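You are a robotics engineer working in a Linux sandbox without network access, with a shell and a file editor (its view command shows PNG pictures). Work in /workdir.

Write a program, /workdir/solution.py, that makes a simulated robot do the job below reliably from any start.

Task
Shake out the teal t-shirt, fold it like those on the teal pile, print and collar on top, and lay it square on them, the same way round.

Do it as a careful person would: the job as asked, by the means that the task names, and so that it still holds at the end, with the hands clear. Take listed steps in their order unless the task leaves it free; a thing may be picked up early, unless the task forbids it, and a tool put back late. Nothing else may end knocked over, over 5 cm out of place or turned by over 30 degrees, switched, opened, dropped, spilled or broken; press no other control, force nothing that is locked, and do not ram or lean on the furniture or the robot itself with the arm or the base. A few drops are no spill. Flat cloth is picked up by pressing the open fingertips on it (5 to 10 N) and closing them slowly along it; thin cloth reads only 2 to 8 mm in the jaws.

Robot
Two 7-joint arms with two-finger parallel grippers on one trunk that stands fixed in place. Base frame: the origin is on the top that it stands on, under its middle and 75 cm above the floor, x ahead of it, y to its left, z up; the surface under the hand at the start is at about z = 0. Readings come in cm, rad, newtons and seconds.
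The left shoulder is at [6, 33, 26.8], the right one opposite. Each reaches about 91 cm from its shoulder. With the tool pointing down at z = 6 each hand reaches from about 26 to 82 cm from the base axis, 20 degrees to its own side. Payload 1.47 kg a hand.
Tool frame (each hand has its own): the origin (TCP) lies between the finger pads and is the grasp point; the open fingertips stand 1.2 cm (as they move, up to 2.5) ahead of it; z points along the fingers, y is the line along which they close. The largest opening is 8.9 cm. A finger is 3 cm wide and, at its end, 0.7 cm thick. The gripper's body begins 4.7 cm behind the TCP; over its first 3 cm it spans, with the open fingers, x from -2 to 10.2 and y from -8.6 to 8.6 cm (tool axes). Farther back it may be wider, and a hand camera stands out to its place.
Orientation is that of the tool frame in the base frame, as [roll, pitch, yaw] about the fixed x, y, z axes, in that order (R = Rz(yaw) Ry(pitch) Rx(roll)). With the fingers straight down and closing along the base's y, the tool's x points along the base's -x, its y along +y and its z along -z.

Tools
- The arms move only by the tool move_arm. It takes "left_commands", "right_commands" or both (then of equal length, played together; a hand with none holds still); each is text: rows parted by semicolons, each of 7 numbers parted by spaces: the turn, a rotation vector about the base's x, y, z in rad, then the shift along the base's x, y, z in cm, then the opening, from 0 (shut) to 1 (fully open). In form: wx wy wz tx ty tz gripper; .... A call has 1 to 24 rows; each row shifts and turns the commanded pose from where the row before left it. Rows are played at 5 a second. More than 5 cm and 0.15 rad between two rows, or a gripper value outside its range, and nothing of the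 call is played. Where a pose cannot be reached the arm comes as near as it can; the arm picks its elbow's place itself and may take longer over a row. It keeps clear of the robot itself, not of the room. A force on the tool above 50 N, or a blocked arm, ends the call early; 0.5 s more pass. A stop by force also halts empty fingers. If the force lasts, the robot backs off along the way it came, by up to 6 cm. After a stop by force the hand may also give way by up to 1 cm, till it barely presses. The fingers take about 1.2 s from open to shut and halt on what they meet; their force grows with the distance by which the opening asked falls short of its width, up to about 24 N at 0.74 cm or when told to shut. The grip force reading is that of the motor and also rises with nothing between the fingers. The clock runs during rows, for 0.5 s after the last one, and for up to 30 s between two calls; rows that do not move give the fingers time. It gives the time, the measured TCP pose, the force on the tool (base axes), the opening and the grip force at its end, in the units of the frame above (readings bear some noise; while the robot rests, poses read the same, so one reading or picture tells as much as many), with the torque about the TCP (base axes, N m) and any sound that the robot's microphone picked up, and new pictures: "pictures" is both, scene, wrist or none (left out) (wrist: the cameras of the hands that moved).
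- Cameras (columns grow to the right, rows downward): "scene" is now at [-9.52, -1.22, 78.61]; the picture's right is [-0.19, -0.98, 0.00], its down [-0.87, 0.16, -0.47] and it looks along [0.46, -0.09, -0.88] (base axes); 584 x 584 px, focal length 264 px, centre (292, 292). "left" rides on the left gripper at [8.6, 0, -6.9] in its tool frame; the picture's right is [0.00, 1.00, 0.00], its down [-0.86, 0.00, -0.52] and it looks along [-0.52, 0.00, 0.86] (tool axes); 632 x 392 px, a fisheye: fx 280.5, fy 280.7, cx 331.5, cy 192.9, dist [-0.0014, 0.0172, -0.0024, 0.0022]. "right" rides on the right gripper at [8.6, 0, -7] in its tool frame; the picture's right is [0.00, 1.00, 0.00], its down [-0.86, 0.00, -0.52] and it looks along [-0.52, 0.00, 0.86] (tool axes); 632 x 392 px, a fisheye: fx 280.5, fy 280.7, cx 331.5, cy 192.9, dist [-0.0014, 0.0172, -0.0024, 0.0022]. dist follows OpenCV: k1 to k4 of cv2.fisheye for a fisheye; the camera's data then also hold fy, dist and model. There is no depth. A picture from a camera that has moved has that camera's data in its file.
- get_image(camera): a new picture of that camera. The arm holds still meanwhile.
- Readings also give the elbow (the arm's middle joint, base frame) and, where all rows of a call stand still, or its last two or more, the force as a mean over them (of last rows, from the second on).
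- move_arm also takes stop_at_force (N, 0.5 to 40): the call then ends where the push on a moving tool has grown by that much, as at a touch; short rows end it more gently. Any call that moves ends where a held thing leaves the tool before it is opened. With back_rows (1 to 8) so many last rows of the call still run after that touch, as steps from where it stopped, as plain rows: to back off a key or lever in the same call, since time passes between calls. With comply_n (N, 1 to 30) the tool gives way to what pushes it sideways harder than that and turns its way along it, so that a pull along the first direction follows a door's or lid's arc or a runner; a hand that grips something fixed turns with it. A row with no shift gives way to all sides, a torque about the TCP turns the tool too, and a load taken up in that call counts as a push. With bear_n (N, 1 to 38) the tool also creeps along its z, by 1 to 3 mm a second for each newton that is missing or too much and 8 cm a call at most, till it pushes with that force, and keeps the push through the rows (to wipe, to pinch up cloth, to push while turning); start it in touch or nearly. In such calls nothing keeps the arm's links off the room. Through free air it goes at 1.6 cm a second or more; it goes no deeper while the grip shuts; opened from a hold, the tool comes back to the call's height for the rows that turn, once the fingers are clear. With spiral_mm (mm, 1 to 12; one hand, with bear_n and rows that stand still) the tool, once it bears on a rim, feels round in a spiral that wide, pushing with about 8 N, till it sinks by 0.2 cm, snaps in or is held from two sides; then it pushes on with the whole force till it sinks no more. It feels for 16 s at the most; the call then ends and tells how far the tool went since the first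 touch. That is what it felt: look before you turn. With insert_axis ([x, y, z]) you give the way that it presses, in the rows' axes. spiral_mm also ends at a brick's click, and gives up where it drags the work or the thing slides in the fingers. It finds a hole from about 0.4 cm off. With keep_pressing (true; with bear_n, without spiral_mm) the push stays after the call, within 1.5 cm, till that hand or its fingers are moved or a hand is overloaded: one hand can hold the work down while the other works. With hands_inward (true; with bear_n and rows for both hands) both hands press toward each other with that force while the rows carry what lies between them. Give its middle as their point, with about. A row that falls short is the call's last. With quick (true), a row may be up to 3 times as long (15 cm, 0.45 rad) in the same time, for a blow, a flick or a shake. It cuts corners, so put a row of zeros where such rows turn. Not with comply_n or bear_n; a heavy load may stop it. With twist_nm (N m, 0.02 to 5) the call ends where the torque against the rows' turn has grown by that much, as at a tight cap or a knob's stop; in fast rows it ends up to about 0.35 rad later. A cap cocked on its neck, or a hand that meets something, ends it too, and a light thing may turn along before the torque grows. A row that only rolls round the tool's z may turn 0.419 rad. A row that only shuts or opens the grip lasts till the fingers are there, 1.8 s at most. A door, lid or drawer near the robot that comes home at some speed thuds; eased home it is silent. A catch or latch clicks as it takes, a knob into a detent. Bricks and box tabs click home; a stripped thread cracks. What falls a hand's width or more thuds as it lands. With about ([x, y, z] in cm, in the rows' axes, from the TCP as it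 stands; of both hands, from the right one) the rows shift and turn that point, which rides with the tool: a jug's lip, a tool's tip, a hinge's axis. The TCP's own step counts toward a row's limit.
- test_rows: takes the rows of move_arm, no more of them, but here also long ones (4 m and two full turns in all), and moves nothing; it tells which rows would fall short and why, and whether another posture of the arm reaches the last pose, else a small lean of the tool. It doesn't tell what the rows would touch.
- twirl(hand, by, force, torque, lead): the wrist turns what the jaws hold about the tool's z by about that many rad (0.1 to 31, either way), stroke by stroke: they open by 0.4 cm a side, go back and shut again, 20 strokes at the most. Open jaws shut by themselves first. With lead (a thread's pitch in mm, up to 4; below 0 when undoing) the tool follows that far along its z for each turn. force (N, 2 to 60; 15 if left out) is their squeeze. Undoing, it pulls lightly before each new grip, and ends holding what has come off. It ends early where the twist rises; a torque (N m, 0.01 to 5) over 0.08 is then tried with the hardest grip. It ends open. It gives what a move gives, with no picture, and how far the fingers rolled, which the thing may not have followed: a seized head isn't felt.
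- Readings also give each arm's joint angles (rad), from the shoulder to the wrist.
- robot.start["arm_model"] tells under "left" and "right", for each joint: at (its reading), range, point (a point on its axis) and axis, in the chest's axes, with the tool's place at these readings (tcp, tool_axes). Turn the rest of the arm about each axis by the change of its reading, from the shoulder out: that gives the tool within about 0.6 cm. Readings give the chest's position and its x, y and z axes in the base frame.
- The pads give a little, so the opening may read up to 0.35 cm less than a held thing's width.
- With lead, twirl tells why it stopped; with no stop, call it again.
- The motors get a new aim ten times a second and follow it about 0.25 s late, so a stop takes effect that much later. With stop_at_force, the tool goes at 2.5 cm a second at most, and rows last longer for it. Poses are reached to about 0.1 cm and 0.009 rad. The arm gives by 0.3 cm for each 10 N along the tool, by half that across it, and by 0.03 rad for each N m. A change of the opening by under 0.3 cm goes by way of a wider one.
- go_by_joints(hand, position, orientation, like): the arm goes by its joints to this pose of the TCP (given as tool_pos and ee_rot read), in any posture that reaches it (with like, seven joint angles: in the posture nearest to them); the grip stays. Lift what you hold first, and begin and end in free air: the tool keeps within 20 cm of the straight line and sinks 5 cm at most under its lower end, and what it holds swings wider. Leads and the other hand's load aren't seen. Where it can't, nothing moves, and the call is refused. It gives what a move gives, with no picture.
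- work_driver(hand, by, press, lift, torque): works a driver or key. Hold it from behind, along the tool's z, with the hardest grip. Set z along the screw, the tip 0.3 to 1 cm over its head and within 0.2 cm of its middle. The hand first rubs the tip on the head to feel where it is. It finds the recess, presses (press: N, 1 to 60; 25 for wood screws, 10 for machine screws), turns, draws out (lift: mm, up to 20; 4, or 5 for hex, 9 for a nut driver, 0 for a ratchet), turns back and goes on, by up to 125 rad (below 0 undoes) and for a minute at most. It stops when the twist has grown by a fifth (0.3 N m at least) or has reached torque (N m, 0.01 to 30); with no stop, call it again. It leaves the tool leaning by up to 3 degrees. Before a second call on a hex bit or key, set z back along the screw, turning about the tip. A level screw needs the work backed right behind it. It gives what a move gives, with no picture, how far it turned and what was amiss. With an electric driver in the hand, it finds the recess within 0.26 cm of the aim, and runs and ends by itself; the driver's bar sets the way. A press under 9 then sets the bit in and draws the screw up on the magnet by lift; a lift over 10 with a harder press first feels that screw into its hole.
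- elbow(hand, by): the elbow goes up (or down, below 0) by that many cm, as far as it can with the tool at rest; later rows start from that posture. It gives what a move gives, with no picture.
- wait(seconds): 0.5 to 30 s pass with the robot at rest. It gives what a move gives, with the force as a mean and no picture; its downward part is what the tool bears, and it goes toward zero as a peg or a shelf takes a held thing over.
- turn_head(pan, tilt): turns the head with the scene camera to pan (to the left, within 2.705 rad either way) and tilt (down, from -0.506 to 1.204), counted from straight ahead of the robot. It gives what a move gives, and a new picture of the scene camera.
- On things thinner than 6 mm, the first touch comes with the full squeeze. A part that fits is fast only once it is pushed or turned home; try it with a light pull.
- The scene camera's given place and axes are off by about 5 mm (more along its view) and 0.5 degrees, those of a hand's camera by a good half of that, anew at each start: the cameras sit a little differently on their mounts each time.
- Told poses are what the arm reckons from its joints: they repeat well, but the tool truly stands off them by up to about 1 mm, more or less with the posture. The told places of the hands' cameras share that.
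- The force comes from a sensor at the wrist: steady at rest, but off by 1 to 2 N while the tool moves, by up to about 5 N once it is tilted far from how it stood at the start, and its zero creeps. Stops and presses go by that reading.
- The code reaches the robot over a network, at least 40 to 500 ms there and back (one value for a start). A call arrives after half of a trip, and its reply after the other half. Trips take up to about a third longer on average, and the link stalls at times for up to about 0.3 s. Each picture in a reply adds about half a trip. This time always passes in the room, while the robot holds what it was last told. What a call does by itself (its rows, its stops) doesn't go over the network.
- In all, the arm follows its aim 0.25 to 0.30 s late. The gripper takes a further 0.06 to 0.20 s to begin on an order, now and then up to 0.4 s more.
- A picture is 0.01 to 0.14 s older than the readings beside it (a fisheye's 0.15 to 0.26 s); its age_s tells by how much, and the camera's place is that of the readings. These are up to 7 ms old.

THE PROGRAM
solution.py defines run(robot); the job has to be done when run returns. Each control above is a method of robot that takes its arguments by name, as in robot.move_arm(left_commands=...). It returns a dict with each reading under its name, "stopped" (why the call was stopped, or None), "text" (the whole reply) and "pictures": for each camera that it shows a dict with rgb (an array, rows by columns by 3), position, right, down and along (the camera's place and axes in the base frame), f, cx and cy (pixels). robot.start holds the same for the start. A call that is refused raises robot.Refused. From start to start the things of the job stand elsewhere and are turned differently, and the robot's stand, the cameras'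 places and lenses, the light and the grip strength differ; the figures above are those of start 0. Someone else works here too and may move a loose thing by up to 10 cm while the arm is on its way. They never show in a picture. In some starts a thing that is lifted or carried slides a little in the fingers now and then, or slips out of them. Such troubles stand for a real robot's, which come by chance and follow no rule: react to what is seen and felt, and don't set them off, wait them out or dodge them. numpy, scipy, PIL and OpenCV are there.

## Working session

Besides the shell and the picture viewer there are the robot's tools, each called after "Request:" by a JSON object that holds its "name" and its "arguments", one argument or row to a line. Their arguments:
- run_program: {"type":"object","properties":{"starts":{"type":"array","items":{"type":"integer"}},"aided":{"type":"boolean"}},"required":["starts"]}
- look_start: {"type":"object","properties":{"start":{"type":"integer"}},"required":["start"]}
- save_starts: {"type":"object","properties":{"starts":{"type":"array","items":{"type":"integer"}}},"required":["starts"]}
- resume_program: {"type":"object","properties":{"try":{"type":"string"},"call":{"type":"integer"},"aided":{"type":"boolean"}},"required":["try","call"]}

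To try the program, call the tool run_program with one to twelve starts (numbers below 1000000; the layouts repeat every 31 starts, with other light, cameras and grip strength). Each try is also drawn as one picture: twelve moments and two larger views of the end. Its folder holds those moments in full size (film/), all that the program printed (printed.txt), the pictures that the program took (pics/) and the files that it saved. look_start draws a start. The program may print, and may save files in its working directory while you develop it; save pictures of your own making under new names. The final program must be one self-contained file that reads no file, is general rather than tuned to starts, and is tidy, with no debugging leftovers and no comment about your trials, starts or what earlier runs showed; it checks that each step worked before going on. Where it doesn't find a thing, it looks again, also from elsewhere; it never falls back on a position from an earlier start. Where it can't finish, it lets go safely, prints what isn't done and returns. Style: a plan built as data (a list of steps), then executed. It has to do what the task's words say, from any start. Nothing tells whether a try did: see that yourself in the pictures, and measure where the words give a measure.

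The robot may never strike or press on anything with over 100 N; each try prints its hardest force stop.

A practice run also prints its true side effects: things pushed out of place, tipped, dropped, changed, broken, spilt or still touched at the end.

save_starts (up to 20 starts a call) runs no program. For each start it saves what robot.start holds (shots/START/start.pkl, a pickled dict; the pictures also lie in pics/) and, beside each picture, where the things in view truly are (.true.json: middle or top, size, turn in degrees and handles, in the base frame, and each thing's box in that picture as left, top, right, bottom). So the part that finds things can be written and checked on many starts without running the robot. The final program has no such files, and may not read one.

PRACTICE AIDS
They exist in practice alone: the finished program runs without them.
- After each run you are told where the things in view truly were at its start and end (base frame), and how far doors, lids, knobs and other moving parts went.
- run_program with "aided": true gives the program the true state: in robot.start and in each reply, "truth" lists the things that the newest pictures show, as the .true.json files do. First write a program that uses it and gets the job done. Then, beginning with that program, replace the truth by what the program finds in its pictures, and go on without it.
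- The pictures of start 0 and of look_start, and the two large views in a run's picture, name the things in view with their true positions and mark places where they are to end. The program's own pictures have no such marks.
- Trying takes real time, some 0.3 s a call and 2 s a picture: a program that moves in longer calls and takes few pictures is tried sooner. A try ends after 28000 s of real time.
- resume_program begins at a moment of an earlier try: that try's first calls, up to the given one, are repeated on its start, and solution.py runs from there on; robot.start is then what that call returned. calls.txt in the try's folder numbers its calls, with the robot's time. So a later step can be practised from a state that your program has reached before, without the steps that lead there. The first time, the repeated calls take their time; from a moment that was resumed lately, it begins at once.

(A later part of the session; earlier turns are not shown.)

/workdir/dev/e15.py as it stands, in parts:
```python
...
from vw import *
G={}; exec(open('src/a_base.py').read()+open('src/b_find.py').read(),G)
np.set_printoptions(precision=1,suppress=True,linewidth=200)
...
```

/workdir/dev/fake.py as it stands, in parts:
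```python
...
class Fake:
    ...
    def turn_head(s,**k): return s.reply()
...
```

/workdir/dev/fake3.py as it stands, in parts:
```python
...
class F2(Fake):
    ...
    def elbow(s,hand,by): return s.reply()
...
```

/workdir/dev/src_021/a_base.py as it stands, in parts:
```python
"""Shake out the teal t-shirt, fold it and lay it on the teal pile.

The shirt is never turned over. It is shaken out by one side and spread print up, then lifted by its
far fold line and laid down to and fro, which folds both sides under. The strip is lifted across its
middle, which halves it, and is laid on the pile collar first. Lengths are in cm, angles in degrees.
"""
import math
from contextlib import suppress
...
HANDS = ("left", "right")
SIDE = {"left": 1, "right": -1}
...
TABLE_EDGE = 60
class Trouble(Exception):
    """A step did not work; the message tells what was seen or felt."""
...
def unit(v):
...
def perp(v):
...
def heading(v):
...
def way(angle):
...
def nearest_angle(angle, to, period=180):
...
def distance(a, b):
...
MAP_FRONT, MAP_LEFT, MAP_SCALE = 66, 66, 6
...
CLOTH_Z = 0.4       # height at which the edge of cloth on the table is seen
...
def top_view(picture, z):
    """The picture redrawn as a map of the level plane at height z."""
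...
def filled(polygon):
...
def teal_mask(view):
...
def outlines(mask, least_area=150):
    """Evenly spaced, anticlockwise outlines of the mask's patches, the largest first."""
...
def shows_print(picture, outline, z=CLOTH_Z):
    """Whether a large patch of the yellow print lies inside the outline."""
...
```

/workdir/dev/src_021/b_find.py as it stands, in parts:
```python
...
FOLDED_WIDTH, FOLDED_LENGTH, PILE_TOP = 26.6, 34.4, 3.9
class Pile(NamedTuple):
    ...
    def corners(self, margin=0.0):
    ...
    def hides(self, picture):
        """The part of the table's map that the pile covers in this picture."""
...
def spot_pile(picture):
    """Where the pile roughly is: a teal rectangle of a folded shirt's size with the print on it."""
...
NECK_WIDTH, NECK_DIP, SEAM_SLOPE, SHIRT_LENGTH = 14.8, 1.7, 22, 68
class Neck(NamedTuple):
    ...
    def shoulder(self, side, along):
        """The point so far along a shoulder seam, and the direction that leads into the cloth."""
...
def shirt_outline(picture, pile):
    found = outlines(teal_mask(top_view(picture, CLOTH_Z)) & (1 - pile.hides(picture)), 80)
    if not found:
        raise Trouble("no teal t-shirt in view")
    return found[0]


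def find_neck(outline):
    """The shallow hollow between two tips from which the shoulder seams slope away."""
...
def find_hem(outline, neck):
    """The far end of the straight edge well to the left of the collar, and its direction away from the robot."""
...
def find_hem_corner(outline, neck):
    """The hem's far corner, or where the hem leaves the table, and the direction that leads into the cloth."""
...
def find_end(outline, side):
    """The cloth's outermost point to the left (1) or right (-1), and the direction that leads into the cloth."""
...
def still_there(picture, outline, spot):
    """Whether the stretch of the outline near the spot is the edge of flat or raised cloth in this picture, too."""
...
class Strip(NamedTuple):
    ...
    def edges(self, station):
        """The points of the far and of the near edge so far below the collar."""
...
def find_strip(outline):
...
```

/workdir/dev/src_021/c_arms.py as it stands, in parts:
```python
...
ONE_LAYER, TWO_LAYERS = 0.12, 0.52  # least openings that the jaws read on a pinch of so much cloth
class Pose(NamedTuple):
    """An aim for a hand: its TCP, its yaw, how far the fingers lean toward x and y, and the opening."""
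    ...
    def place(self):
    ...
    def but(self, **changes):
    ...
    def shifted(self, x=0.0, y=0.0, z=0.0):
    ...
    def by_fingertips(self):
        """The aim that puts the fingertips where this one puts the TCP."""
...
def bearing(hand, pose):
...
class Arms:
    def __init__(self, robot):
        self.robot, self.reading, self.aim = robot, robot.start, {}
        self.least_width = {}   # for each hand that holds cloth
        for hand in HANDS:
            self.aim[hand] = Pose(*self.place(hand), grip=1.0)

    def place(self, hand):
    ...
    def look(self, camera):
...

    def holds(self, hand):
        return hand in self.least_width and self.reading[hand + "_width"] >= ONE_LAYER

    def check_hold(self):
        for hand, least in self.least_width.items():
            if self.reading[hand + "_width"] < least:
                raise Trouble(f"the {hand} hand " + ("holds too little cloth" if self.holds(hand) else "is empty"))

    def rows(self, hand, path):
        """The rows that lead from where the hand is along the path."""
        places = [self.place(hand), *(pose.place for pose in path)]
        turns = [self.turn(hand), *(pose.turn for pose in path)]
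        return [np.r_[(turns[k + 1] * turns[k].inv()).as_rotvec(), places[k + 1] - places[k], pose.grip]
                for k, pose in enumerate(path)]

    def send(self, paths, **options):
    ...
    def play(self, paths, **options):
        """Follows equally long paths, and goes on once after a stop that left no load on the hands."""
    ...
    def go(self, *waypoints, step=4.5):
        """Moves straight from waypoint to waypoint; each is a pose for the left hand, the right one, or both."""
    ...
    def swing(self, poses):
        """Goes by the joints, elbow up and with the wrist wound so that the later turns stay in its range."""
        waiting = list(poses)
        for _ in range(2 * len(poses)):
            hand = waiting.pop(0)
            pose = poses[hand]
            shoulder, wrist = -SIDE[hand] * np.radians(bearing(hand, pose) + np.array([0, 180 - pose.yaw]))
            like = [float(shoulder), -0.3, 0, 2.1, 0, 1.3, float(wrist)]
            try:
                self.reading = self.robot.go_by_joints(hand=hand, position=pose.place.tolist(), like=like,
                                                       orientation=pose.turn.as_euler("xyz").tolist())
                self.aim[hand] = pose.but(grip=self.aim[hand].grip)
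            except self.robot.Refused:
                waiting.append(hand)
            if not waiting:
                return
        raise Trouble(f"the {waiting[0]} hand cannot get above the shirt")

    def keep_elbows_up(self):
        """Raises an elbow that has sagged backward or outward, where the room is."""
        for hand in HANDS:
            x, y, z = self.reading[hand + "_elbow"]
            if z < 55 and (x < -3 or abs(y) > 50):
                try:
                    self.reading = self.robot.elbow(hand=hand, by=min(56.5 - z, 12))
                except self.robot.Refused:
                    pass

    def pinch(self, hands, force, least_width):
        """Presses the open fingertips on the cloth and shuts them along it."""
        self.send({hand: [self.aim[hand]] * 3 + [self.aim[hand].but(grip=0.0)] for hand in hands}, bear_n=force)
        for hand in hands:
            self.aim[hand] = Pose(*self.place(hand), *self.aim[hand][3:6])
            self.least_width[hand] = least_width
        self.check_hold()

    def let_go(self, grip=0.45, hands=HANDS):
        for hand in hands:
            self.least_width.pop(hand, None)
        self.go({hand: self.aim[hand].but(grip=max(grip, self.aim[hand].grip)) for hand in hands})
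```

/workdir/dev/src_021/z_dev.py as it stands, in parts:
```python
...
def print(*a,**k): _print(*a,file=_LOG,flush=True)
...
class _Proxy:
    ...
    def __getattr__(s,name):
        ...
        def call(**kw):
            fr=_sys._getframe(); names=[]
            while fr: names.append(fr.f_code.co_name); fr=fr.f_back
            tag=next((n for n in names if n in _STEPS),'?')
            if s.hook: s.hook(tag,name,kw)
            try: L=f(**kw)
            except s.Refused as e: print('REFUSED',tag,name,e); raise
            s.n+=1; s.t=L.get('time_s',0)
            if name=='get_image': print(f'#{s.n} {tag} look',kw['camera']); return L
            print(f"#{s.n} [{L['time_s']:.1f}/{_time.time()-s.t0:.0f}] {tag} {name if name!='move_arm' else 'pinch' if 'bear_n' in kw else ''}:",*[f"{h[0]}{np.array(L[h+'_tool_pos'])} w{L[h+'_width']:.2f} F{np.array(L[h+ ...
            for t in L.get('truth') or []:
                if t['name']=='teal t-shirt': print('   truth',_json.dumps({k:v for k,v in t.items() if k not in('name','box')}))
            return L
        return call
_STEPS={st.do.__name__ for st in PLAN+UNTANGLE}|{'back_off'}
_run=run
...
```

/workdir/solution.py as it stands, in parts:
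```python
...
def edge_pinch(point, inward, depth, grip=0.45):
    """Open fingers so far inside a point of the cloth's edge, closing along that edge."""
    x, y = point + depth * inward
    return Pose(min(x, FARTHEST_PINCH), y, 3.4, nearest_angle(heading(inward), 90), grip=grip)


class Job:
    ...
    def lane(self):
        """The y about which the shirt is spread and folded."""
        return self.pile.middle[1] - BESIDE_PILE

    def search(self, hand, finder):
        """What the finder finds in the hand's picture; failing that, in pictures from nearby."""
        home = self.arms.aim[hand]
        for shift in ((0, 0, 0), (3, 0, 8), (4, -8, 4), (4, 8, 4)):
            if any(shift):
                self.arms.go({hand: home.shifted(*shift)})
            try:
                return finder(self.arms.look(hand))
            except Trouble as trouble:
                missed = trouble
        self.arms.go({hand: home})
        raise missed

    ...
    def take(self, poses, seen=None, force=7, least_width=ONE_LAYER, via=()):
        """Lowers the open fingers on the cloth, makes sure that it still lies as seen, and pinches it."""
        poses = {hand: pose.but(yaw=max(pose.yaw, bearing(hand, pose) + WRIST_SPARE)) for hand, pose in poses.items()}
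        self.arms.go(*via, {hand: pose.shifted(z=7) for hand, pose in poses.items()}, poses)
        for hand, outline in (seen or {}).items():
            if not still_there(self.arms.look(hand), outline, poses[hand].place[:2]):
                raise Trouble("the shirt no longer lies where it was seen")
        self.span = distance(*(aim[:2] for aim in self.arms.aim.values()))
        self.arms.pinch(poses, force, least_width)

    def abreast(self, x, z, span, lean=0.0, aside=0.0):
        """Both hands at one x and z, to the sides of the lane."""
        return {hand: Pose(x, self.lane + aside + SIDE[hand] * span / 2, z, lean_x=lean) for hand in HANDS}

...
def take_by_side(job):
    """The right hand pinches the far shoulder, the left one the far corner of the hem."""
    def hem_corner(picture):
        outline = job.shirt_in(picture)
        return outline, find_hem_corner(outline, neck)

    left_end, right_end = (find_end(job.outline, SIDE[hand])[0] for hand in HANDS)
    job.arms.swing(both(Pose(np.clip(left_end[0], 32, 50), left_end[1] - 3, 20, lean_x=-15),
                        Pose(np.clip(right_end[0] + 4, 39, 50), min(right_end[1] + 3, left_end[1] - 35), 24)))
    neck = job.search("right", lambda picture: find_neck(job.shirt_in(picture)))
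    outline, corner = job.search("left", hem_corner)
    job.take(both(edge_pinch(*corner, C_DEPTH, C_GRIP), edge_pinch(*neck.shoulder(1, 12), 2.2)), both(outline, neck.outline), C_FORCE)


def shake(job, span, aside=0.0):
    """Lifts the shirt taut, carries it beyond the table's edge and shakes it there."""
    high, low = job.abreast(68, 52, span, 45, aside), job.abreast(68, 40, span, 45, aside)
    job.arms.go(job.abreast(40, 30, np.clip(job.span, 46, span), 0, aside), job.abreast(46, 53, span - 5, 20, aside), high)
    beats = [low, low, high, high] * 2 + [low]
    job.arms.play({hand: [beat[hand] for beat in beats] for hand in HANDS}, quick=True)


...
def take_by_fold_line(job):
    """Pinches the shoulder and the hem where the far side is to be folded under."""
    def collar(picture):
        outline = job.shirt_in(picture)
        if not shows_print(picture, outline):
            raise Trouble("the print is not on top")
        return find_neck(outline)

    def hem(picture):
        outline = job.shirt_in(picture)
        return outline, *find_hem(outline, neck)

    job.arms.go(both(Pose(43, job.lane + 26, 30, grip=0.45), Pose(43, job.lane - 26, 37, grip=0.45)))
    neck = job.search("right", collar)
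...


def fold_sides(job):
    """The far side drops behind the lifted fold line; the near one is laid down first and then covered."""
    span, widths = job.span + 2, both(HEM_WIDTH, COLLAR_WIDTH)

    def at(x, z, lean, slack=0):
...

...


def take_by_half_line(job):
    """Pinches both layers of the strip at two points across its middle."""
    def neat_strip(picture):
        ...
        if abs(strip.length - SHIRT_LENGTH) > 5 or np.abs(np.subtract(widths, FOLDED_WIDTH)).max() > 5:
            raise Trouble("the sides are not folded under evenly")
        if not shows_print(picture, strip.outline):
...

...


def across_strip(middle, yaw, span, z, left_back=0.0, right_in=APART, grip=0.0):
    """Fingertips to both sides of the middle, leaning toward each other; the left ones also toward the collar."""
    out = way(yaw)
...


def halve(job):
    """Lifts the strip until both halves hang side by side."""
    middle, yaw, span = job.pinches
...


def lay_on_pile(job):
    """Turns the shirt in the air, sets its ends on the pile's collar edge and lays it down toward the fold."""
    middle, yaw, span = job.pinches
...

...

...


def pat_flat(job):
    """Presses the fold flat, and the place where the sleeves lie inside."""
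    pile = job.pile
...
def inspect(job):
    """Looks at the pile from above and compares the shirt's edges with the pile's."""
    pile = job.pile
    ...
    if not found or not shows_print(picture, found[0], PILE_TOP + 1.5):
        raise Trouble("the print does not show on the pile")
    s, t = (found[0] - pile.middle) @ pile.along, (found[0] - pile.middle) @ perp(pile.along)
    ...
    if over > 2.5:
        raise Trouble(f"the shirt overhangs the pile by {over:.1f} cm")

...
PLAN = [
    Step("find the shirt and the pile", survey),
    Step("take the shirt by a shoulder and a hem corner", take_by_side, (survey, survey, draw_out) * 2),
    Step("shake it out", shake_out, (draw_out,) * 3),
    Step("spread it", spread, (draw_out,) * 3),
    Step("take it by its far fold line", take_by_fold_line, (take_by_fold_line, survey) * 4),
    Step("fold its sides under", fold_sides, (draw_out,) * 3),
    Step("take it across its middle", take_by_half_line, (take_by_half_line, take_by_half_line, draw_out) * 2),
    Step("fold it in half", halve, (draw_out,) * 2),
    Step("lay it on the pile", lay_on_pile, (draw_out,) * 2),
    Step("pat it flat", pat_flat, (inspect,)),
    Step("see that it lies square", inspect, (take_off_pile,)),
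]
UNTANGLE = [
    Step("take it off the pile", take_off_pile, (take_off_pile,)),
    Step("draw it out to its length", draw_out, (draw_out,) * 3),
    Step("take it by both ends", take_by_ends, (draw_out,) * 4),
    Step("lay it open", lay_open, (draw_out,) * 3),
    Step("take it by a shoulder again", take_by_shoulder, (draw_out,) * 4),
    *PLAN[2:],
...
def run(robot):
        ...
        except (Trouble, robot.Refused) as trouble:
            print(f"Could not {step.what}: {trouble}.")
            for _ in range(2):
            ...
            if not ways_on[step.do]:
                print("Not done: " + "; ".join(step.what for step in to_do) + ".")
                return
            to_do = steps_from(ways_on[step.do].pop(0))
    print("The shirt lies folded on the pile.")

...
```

```bash
cd /workdir/dev; cp -r src src_022; python3 - <<'P'
s=open('src/a_base.py').read()
a=s.index('"""Shake'); b=s.index('import math')
s=s[:a]+'''"""Shake out the teal t-shirt, fold it and lay it on the teal pile.

The shirt is shaken out by one side and spread print up, then lifted by its far fold line and laid
down to and fro, which folds both sides under. The strip is lifted across its middle, which halves
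it, and is laid on the pile collar first. Lengths are in cm, angles in degrees.
"""
'''+s[b:]
open('src/a_base.py','w').write(s)

s=open('src/b_find.py').read()
s=s.replace('''    found = outlines(teal_mask(top_view(picture, CLOTH_Z)) & (1 - pile.hides(picture)), 80)
''','''    mask = teal_mask(top_view(picture, CLOTH_Z)) & (1 - pile.hides(picture))
    mask[:round((MAP_FRONT - TABLE_EDGE - 1.5) * MAP_SCALE)] = 0
    found = outlines(mask, 80)
''')
open('src/b_find.py','w').write(s)

s=open('src/c_arms.py').read()
s=s.replace('''        self.robot, self.reading, self.aim = robot, robot.start, {}
        self.least_width = {}   # for each hand that holds cloth
        for hand in HANDS:
            self.aim[hand] = Pose(*self.place(hand), grip=1.0)
''','''        self.robot, self.reading, self.carriers = robot, robot.start, set()
        self.aim = {hand: Pose(*self.place(hand), grip=1.0) for hand in HANDS}
''')
a=s.index('    def holds('); b=s.index('    def rows(')
s=s[:a]+'''    def check_hold(self):
        """Notes which hands have lost the cloth that they should carry."""
        empty = {hand for hand in self.carriers if self.reading[hand + "_width"] < ONE_LAYER}
        self.carriers -= empty
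        if empty:
            raise Trouble(f"the cloth has slipped out of the {' and the '.join(sorted(empty))} hand")

'''+s[b:]
a=s.index('    def pinch(')
s=s[:a]+'''    def pinch(self, hands, force, least_width):
        """Presses the open fingertips on the cloth and shuts them along it."""
        self.send({hand: [self.aim[hand]] * 3 + [self.aim[hand].but(grip=0.0)] for hand in hands}, bear_n=force)
        for hand in hands:
            self.aim[hand] = Pose(*self.place(hand), *self.aim[hand][3:6])
        if min(self.reading[hand + "_width"] for hand in hands) < least_width:
            raise Trouble("the fingers caught too little cloth")
        self.carriers |= set(hands)

    def let_go(self, grip=0.45, hands=HANDS):
        self.carriers -= set(hands)
        self.go({hand: self.aim[hand].but(grip=max(grip, self.aim[hand].grip)) for hand in hands})

    def rise(self, hands=HANDS):
        """Lets go and takes the hands up from the table."""
        self.let_go(hands=hands)
        self.go({hand: self.aim[hand].but(z=max(self.aim[hand].z, 14)) for hand in hands})

'''
s=s.replace('''            except self.robot.Refused:
                    pass
''','''XX''') if False else s
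s=s.replace('''                try:
                    self.reading = self.robot.elbow(hand=hand, by=min(56.5 - z, 12))
                except self.robot.Refused:
                    pass
''','''                with suppress(self.robot.Refused):
                    self.reading = self.robot.elbow(hand=hand, by=min(56.5 - z, 12))
''')
open('src/c_arms.py','w').write(s.rstrip('\n')+'\n\n\n')
P
cat > src/d_steps.py <<'P'
# ---------------------------------------------------------------- the steps

BESIDE_PILE = 50.8                      # from the pile's middle to that of the spread shirt
FARTHEST_PINCH = 57.3                   # x up to which both fingertips are on the table
WRIST_SPARE = 35                        # by which a yaw must exceed the hand's bearing to keep the wrist in range
WIDE = 0.77                             # opening for a pinch that holds well or has to catch two layers
SHOULDER_POINT = 12                     # along the seam from the collar's tip
SIDE_SPAN, DIAGONAL_SPAN = 55.8, 66     # between the hands when they hold the shirt by one side, or diagonally
FOLD_ON_SEAM, FOLD_ON_HEM = 6.0, 11.3   # the far fold line, from the collar's tip and from the hem's corner
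COLLAR_WIDTH, HEM_WIDTH = 22.6, 24.8    # of the strip, which widens toward both ends while it hangs
STRIP_X = 40.5                          # where the strip's centre line is laid
HALF_LINE, SKEW = 36.0, 0.7             # the pinches across the strip: how far below the collar, how far off square
FAR_INSET, NEAR_INSET = 4.5, 3.9        # and how far inside its edges
APART = 12                              # lean that keeps the wrists apart when the hands are close
LEFT_IN, TAUT = 12, 0.5


def both(left, right):
    return {"left": left, "right": right}


def other(hand):
    return "left" if hand == "right" else "right"


def edge_pinch(point, inward, depth, grip=0.45):
    """Open fingers so far inside a point of the cloth's edge, closing along that edge."""
    x, y = point + depth * inward
    return Pose(min(x, FARTHEST_PINCH), y, 3.4, nearest_angle(heading(inward), 90), grip=grip)


def across_strip(middle, yaw, span, z, left_back=0.0, right_in=APART, grip=0.0):
    """Fingertips to both sides of the middle, leaning toward each other; the left ones also toward the collar."""
    out = way(yaw)
    left = Pose(*(middle + out * span / 2), z, yaw, *(perp(out) * left_back - out * (LEFT_IN if left_back > 20 else APART)), grip)
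    right = Pose(*(middle - out * span / 2), z, yaw + 5, *(out * right_in), grip)
    return both(left.by_fingertips(), right.by_fingertips())


class Job:
    """What the steps hand on to each other, and the moves that several of them share."""

    def __init__(self, robot):
        self.robot, self.arms = robot, Arms(robot)
        self.pile = self.outline = self.span = self.pinches = None

    @property
    def lane(self):
        """The y about which the shirt is spread and folded."""
        return self.pile.middle[1] - BESIDE_PILE

    def abreast(self, x, z, span, lean=0.0, aside=0.0):
        """Both hands at one x and z, to the sides of the lane."""
        return {hand: Pose(x, self.lane + aside + SIDE[hand] * span / 2, z, lean_x=lean) for hand in HANDS}

    def shirt_in(self, picture):
        return shirt_outline(picture, self.pile)

    def search(self, hand, finder):
        """What the finder finds in the hand's picture; failing that, in pictures from nearby."""
        home = self.arms.aim[hand]
        for shift in ((0, 0, 0), (3, 0, 8), (4, -8, 4), (4, 8, 4)):
            if any(shift):
                self.arms.go({hand: home.shifted(*shift)})
            try:
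                return finder(self.arms.look(hand))
            except Trouble as trouble:
                missed = trouble
        self.arms.go({hand: home})
        raise missed

    def take(self, poses, seen=None, force=7, least_width=ONE_LAYER, via=()):
        """Lowers the open fingers on the cloth, makes sure that it still lies as seen, and pinches it."""
        poses = {hand: pose.but(yaw=max(pose.yaw, bearing(hand, pose) + WRIST_SPARE)) for hand, pose in poses.items()}
        try:
            self.arms.go(*via, {hand: pose.shifted(z=7) for hand, pose in poses.items()}, poses)
            for hand, outline in (seen or {}).items():
                if not still_there(self.arms.look(hand), outline, poses[hand].place[:2]):
                    raise Trouble("the shirt no longer lies where it was seen")
            self.span = distance(*(aim[:2] for aim in self.arms.aim.values()))
            self.arms.pinch(poses, force, least_width)
        except Trouble:
            self.arms.rise(poses)
            raise

    def shake(self, span, aside=0.0):
        """Lifts the shirt taut, carries it beyond the table's edge and shakes it there."""
        high, low = (self.abreast(68, z, span, 45, aside) for z in (52, 40))
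        self.arms.go(self.abreast(40, 30, np.clip(self.span, 46, span), 0, aside),
                     self.abreast(46, 53, span - 5, 20, aside), high)
        beats = [low, low, high, high] * 2 + [low]
        self.arms.play({hand: [beat[hand] for beat in beats] for hand in HANDS}, quick=True)

    def park(self, hand):
        self.arms.let_go(hands=[hand])
        aim = self.arms.aim[hand]
        self.arms.go({hand: aim.but(x=max(aim.x, 32), y=aim.y + 8 * SIDE[hand], z=np.clip(aim.z + 10, 22, 44))},
                     {hand: Pose(46, self.lane + SIDE[hand] * 50, 34, 100, grip=1)})

    def trail(self, hand):
        """Lets the shirt hang from this hand alone and lays its lowest end on the table, on the other hand's side."""
        self.park(other(hand))
        aim, side = self.arms.aim[hand], SIDE[hand]
        self.arms.go({hand: aim.but(x=np.clip(aim.x, 44, 56), z=max(aim.z, 45), lean_x=20)},
                     {hand: Pose(43, -4 - 11 * side, 79, 90, 50, -45 * side)},
                     {hand: Pose(44, -4 + 17 * side, 40, 90, 10)})

    def take_end(self, hand):
        """Pinches the end of the shirt that lies on this hand's side."""
        self.arms.go({hand: Pose(44, -4 + 16 * SIDE[hand], 28, grip=WIDE)})
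        outline = self.search(hand, self.shirt_in)
        self.take({hand: edge_pinch(*find_end(outline, SIDE[hand]), 4.5, WIDE)})

    def give_up(self):
        """Lays down on the table what the hands still carry, and takes them clear."""
        with suppress(Trouble, self.robot.Refused):
            if self.arms.carriers:
                hand = max(self.arms.carriers)
                self.trail(hand)
                self.arms.go({hand: Pose(42, self.lane, 8)})
        for hand in HANDS:
            with suppress(Trouble, self.robot.Refused):
                self.arms.rise([hand])


def survey(job):
    for turn in (None, (0.0, 1.05), (0.4, 0.95), (-0.4, 0.95)):
        if turn:
            job.robot.turn_head(pan=turn[0], tilt=turn[1])
        try:
            picture = job.arms.look("scene")
            job.pile = spot_pile(picture)
            job.outline = job.shirt_in(picture)
            return
        except Trouble as trouble:
            missed = trouble
    raise missed


def take_by_side(job):
    """The right hand pinches the far shoulder, the left one the far corner of the hem."""
    def hem_corner(picture):
        outline = job.shirt_in(picture)
        return outline, find_hem_corner(outline, neck)

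    left_end, right_end = (find_end(job.outline, SIDE[hand])[0] for hand in HANDS)
    job.arms.swing(both(Pose(np.clip(left_end[0], 32, 50), left_end[1] - 3, 20, lean_x=-15),
                        Pose(np.clip(right_end[0] + 4, 39, 50), min(right_end[1] + 3, left_end[1] - 35), 24)))
    neck = job.search("right", lambda picture: find_neck(job.shirt_in(picture)))
    outline, corner = job.search("left", hem_corner)
    job.take(both(edge_pinch(*corner, 5.2, WIDE), edge_pinch(*neck.shoulder(1, SHOULDER_POINT), 2.2)),
             both(outline, neck.outline))


def shake_out(job):
    job.shake(SIDE_SPAN)


def spread(job):
    """Draws the shirt over the table's edge toward the robot, so that it lies flat with its other face up."""
    def at(x, z, lean, hem_ahead=0):
        poses = job.abreast(x, z, SIDE_SPAN, lean)
        return both(poses["left"].shifted(x=-hem_ahead), poses["right"])

    job.arms.go(at(66, 14, 10), at(48, 7, -15), at(29, 6, -35, 3.2), at(23.5, 5, -40, 4.6))
    job.arms.let_go()
    job.arms.go({hand: aim.shifted(x=3, z=6) for hand, aim in job.arms.aim.items()})


def take_by_fold_line(job):
    """Pinches the shoulder and the hem where the far side is to be folded under."""
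    def collar(picture):
        outline = job.shirt_in(picture)
        if not shows_print(picture, outline):
            raise Trouble("the print is not on top")
        return find_neck(outline)

    def hem(picture):
        outline = job.shirt_in(picture)
        return outline, *find_hem(outline, neck)

    job.arms.go(both(Pose(43, job.lane + 26, 30, grip=0.45), Pose(43, job.lane - 26, 37, grip=0.45)))
    neck = job.search("right", collar)
    outline, corner, across = job.search("left", hem)
    poses = both(edge_pinch(corner - across * FOLD_ON_HEM, -perp(across), 3, 0.5),
                 edge_pinch(*neck.shoulder(1, FOLD_ON_SEAM), 3))
    job.take({hand: pose.but(yaw=90) for hand, pose in poses.items()}, both(outline, neck.outline))


def fold_sides(job):
    """The far side drops behind the lifted fold line; the near one is laid down first and then covered."""
    def at(x, z, lean, slack=0):
        return job.abreast(x, z, job.span + 2 - slack, lean, aside=-1)

    widths = both(HEM_WIDTH, COLLAR_WIDTH)
    above_near_edge = {hand: pose.shifted(x=-widths[hand] / 2, z=widths[hand])
                       for hand, pose in at(STRIP_X + 0.7, 4.7, -28).items()}
    at_far_edge = {hand: pose.shifted(x=widths[hand] / 2) for hand, pose in at(STRIP_X + 0.9, 4.5, -35).items()}
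    job.arms.go(at(50, 20, 0, slack=2), at(49.5, 54, 20))
    job.arms.go(at(49.5, 52, 15), above_near_edge, step=3)
    job.arms.go(at_far_edge, step=3)
    job.arms.let_go(0.3)
    job.arms.go({hand: aim.shifted(x=3, z=4.5) for hand, aim in job.arms.aim.items()})


def take_by_half_line(job):
    """Pinches both layers of the strip at two points across its middle."""
    def neat_strip(picture):
        strip = find_strip(job.shirt_in(picture))
        widths = [distance(*strip.edges(station)) for station in range(8, 62, 6)]
        if abs(strip.length - SHIRT_LENGTH) > 5 or np.abs(np.subtract(widths, HEM_WIDTH)).max() > 5:
            raise Trouble("the sides are not folded under evenly")
        if not shows_print(picture, strip.outline):
            raise Trouble("the print is not on top")
        return strip

    pile_y = job.pile.middle[1]
    job.arms.go(both(Pose(50, pile_y - 12, 25, 110, grip=1), Pose(52, job.lane - 21, 25, 130, grip=1)),
                both(Pose(45, pile_y, 38, 180, grip=1), Pose(49, job.lane - 1, 36, 185, grip=1)))
    job.pile = job.search("left", measure_pile)
    strip = job.search("right", neat_strip)
    far, near = strip.edges(HALF_LINE)
    far, near = far + unit(near - far) * FAR_INSET, near + unit(far - near) * NEAR_INSET
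    job.pinches = ((far + near) / 2, nearest_angle(heading(far - near), 180) + SKEW, distance(far, near))
    clear_of_pile = {"left": Pose(36, job.lane + 19, 25, 180, APART, grip=WIDE)}
    job.take(across_strip(*job.pinches, z=1.3, grip=WIDE), both(strip.outline, strip.outline),
             force=8, least_width=TWO_LAYERS, via=[clear_of_pile])
    job.span = distance(far, near) + TAUT


def halve(job):
    """Lifts the strip until both halves hang side by side."""
    middle, yaw, _ = job.pinches
    job.arms.go(across_strip(middle, yaw, job.span, 14, 18),
                across_strip(np.array([middle[0] - 3, max(middle[1], -12)]), yaw, job.span, 40, 30), step=3.5)
    job.arms.keep_elbows_up()


def lay_on_pile(job):
    """Turns the shirt in the air, sets its ends on the pile's collar edge and lays it down toward the fold."""
    def over_pile(before_fold, height, left_back, spare):
        spot = pile.fold - pile.along * before_fold + perp(pile.along) * (FAR_INSET - NEAR_INSET) / 2
        return across_strip(spot, pile_yaw, job.span, PILE_TOP + height, left_back, max(APART, reaching - spare))

    (middle, yaw, _), pile = job.pinches, job.pile
    pile_yaw = heading(pile.along) + 90
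    reaching = np.clip(2.4 * (pile.fold[1] - job.span / 2 - 17), APART, 42)     # lean that lets the right hand reach
    halfway = np.array([35, (middle[1] + pile.fold[1]) / 2 - 3])
    job.arms.go(across_strip(halfway, (yaw + pile_yaw) / 2, job.span, 42, 36),
                over_pile(31, 38, 38, 7), over_pile(35, 36.5, 38, 7), step=3)
    job.arms.keep_elbows_up()
    job.arms.go(over_pile(35, 32.3, 38, 7), over_pile(22.7, 19.5, 30, 12),
                over_pile(6.6, 3, 25, 0), over_pile(3, 2.6, 25, 0), step=2.5)
    job.arms.let_go(0.3)
    left, right = job.arms.aim.values()
    job.arms.go(both(left.shifted(x=2, y=1, z=7), right.shifted(x=-1, y=-5, z=6)))


def pat_flat(job):
    """Presses the fold flat, and the place where the sleeves lie inside."""
    pile = job.pile
    job.arms.go({"right": Pose(44, pile.middle[1] - 35, 26, 95, grip=1)})
    for before_fold, height, lean in ((2.5, 1.4, 0), (23, 2.0, -20)):
        for aside in (8.5, -8.5):
            spot = pile.fold - pile.along * before_fold + perp(pile.along) * aside
            pose = Pose(*spot, PILE_TOP + height, 180, lean, grip=0.6).by_fingertips()
            job.arms.go(*({"left": pose.shifted(z=z)} for z in (7, 0, 0, 7)), step=3.5)


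def inspect(job):
    """Looks at the pile from above and compares the shirt's edges with the pile's."""
    pile = job.pile
    job.arms.go({"left": Pose(45, pile.middle[1], 40, 180, grip=1)})
    picture = job.arms.look("left")
    found = outlines(teal_mask(top_view(picture, PILE_TOP + 1.5)) & filled(pile.corners(15)))
    if not found or not shows_print(picture, found[0], PILE_TOP + 1.5):
        raise Trouble("the print does not show on the pile")
    s, t = (found[0] - pile.middle) @ pile.along, (found[0] - pile.middle) @ perp(pile.along)
    over = max(np.abs(s).max() - FOLDED_LENGTH / 2 - 1.4, np.abs(t).max() - FOLDED_WIDTH / 2 - 1)
    if over > 2.5:
        raise Trouble(f"the shirt overhangs the pile by {over:.1f} cm")


# ---------------------------------------------------------------- a shirt that has slipped or lies crumpled

def take_off_pile(job):
    """The right hand pinches the shirt on the pile by its nearer shoulder."""
    spot = job.pile.fold - job.pile.along * 26 - perp(job.pile.along) * 8
    job.arms.go({"left": Pose(44, job.pile.middle[1] + 20, 40, 150, grip=1)})
    job.take({"right": Pose(*spot, PILE_TOP + 6, grip=0.45)})


def take_by_diagonal(job):
    """Takes the lowest end of the hanging shirt twice over, which gives a sleeve and the opposite hem corner."""
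    if not job.arms.carriers:
        for hand in HANDS:
            job.park(hand)
        job.take_end("right")
    hand = max(job.arms.carriers)
    for _ in range(2):
        job.trail(hand)
        hand = other(hand)
        job.take_end(hand)


def lay_open(job):
    """Shakes the shirt and lays its hanging side, which has the collar, on the table; the left hand keeps hold."""
    def at(x, z, lean):
        return job.abreast(x, z, DIAGONAL_SPAN, lean, aside=6)

    job.shake(DIAGONAL_SPAN, aside=6)
    job.arms.go(at(64, 57, 45), at(54, 57, 30), at(54, 48, 25))
    job.arms.go(at(28, 22, -25), {"right": Pose(24, job.lane - 24, 6, lean_x=-40)}, step=3)
    job.arms.let_go(hands=["right"])


def take_by_shoulder(job):
    """The right hand pinches the shoulder on that side whose hem corner the left hand holds."""
    job.arms.go({"right": job.arms.aim["right"].shifted(x=5, z=10)}, {"right": Pose(46, job.lane - 6, 34, grip=0.45)})
    neck = job.search("right", lambda picture: find_neck(job.shirt_in(picture)))
    side = 1 if neck.middle[1] < job.lane + 6 else -1
    job.take({"right": edge_pinch(*neck.shoulder(side, SHOULDER_POINT), 2.2)})
    if side < 0:
        raise Trouble("its collar lies to the left")


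# ---------------------------------------------------------------- the plan

class Step(NamedTuple):
    what: str
    do: Callable
    again_from: tuple = ()      # the steps to go on from after its first, second, ... failure


PLAN = [
    Step("find the shirt and the pile", survey),
    Step("take the shirt by a shoulder and a hem corner", take_by_side, (survey, survey, take_by_diagonal) * 2),
    Step("shake it out", shake_out, (take_by_diagonal,) * 3),
    Step("spread it", spread, (take_by_diagonal,) * 3),
    Step("take it by its far fold line", take_by_fold_line, (take_by_fold_line, survey) * 4),
    Step("fold its sides under", fold_sides, (take_by_diagonal,) * 3),
    Step("take it across its middle", take_by_half_line, (take_by_half_line, take_by_half_line, take_by_diagonal) * 2),
    Step("fold it in half", halve, (take_by_diagonal,) * 2),
    Step("lay it on the pile", lay_on_pile, (take_by_diagonal,) * 2),
    Step("pat it flat", pat_flat, (inspect,)),
    Step("see that it lies square", inspect, (take_off_pile,)),
]

UNTANGLE = [
    Step("take it off the pile", take_off_pile, (take_off_pile,)),
    Step("take it by opposite corners", take_by_diagonal, (take_by_diagonal,) * 4),
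    Step("lay it open", lay_open, (take_by_diagonal,) * 3),
    Step("take it by a shoulder again", take_by_shoulder, (take_by_diagonal,) * 4),
    *PLAN[2:],
]


def steps_from(first):
    return next(steps[k:] for steps in (PLAN, UNTANGLE) for k, step in enumerate(steps) if step.do is first)


def run(robot):
    job, to_do = Job(robot), list(PLAN)
    ways_on = {step.do: list(step.again_from) for step in PLAN + UNTANGLE}
    while to_do:
        step = to_do[0]
        try:
            step.do(job)
            to_do.pop(0)
        except (Trouble, robot.Refused) as trouble:
            print(f"Could not {step.what}: {trouble}.")
            if not ways_on[step.do]:
                job.give_up()
                print("Not done: " + "; ".join(step.what for step in to_do) + ".")
                return
            to_do = steps_from(ways_on[step.do].pop(0))
    print("The shirt lies folded on the pile.")
P
cat fake.py; cat > /tmp/ed.py <<'P'
s=open('/workdir/dev/src/z_dev.py').read()
s=s.replace("|{'back_off'}","|{'give_up'}")
s=s.replace("""if name=='get_image': print(f'#{s.n} {tag} look',kw['camera']); return L""","""if name=='get_image':
                print(f'#{s.n} {tag} look',kw['camera'])
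                for t in L.get('truth') or []:
                    if 'teal' in t['name']: print('   box',t['name'][0],t.get('box'),np.round(L['pictures'][kw['camera']]['position'],2).tolist())
                return L""")
open('/workdir/dev/src/z_dev.py','w').write(s)
P
python3 /tmp/ed.py
```

```text
"""dry run: kinematics only, pictures replayed from a given list"""
import sys,pickle,numpy as np
sys.path.insert(0,'/workdir/dev')
from kin import *
class Fake:
    class Refused(Exception): pass
    def __init__(s,start=0,pics=None):
        s.start=pickle.load(open(f'/workdir/shots/{start}/start.pkl','rb')); s.t=0; s.pics=pics
        s.q={h:np.array(s.start[h+'_joint angles']) for h in('left','right')}; s.w={h:8.87 for h in s.q}
    def reply(s):
        r={'time_s':s.t,'stopped':None,'text':'','pictures':s.pics or s.start['pictures']}
        for h in s.q:
            x,R,Pn,A=fk(h,s.q[h]); r[h+'_tool_pos']=x; r[h+'_ee_rot']=Rot.from_matrix(R).as_euler('xyz'); r[h+'_width']=max(s.w[h],.43); r[h+'_force']=np.zeros(3); r[h+'_joint angles']=s.q[h]; r[h+'_elbow']=Pn[3]
        return r
    def move_arm(s,pictures=None,quick=False,**kw):
        for h in s.q:
            if h+'_commands' not in kw: continue
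            x,R=fk(h,s.q[h])[:2]; rows=[[float(v) for v in r.split()] for r in kw[h+'_commands'].split(';')]; assert len(rows)<=24
            worst=0;q7=0;q4=0;q6=[9,-9]
            for r in rows:
                k=3 if quick else 1
                assert np.linalg.norm(r[:3])<=.15*k and np.linalg.norm(r[3:6])<=5*k and 0<=r[6]<=1,r
                x=x+r[3:6]; R=Rot.from_rotvec(r[:3]).as_matrix()@R; s.w[h]=r[6]*8.87
                s.q[h],e=ikstep(h,s.q[h],x,R,null=lambda q:np.array([0,0,-.3*q[2],0,0,0,0]),it=12); worst=max(worst,e); q7=max(q7,abs(s.q[h][6])); q4=max(q4,s.q[h][3])
            if worst>.3 or q7>2.4 or q4>2.95: print(f'   !! {h} short {worst:.1f} q7 {q7:.2f} q4 {q4:.2f}')
        s.t+=.2*len(rows)+.8
        return s.reply()
    def go_by_joints(s,hand,position,orientation,like):
        s.q[hand],e=ikstep(hand,like,np.array(position),Rot.from_euler('xyz',orientation).as_matrix(),null=lambda q:np.array([0,0,-.3*q[2],0,0,0,0])); s.t+=3; return s.reply()
    def get_image(s,camera): return s.reply()
    def turn_head(s,**k): return s.reply()
    def wait(s,seconds): s.t+=seconds; return s.reply()
if __name__=='__main__':
    import runpy
    runpy.run_path('/workdir/solution.py')['run'](Fake(int(sys.argv[1]) if len(sys.argv)>1 else 0))
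```

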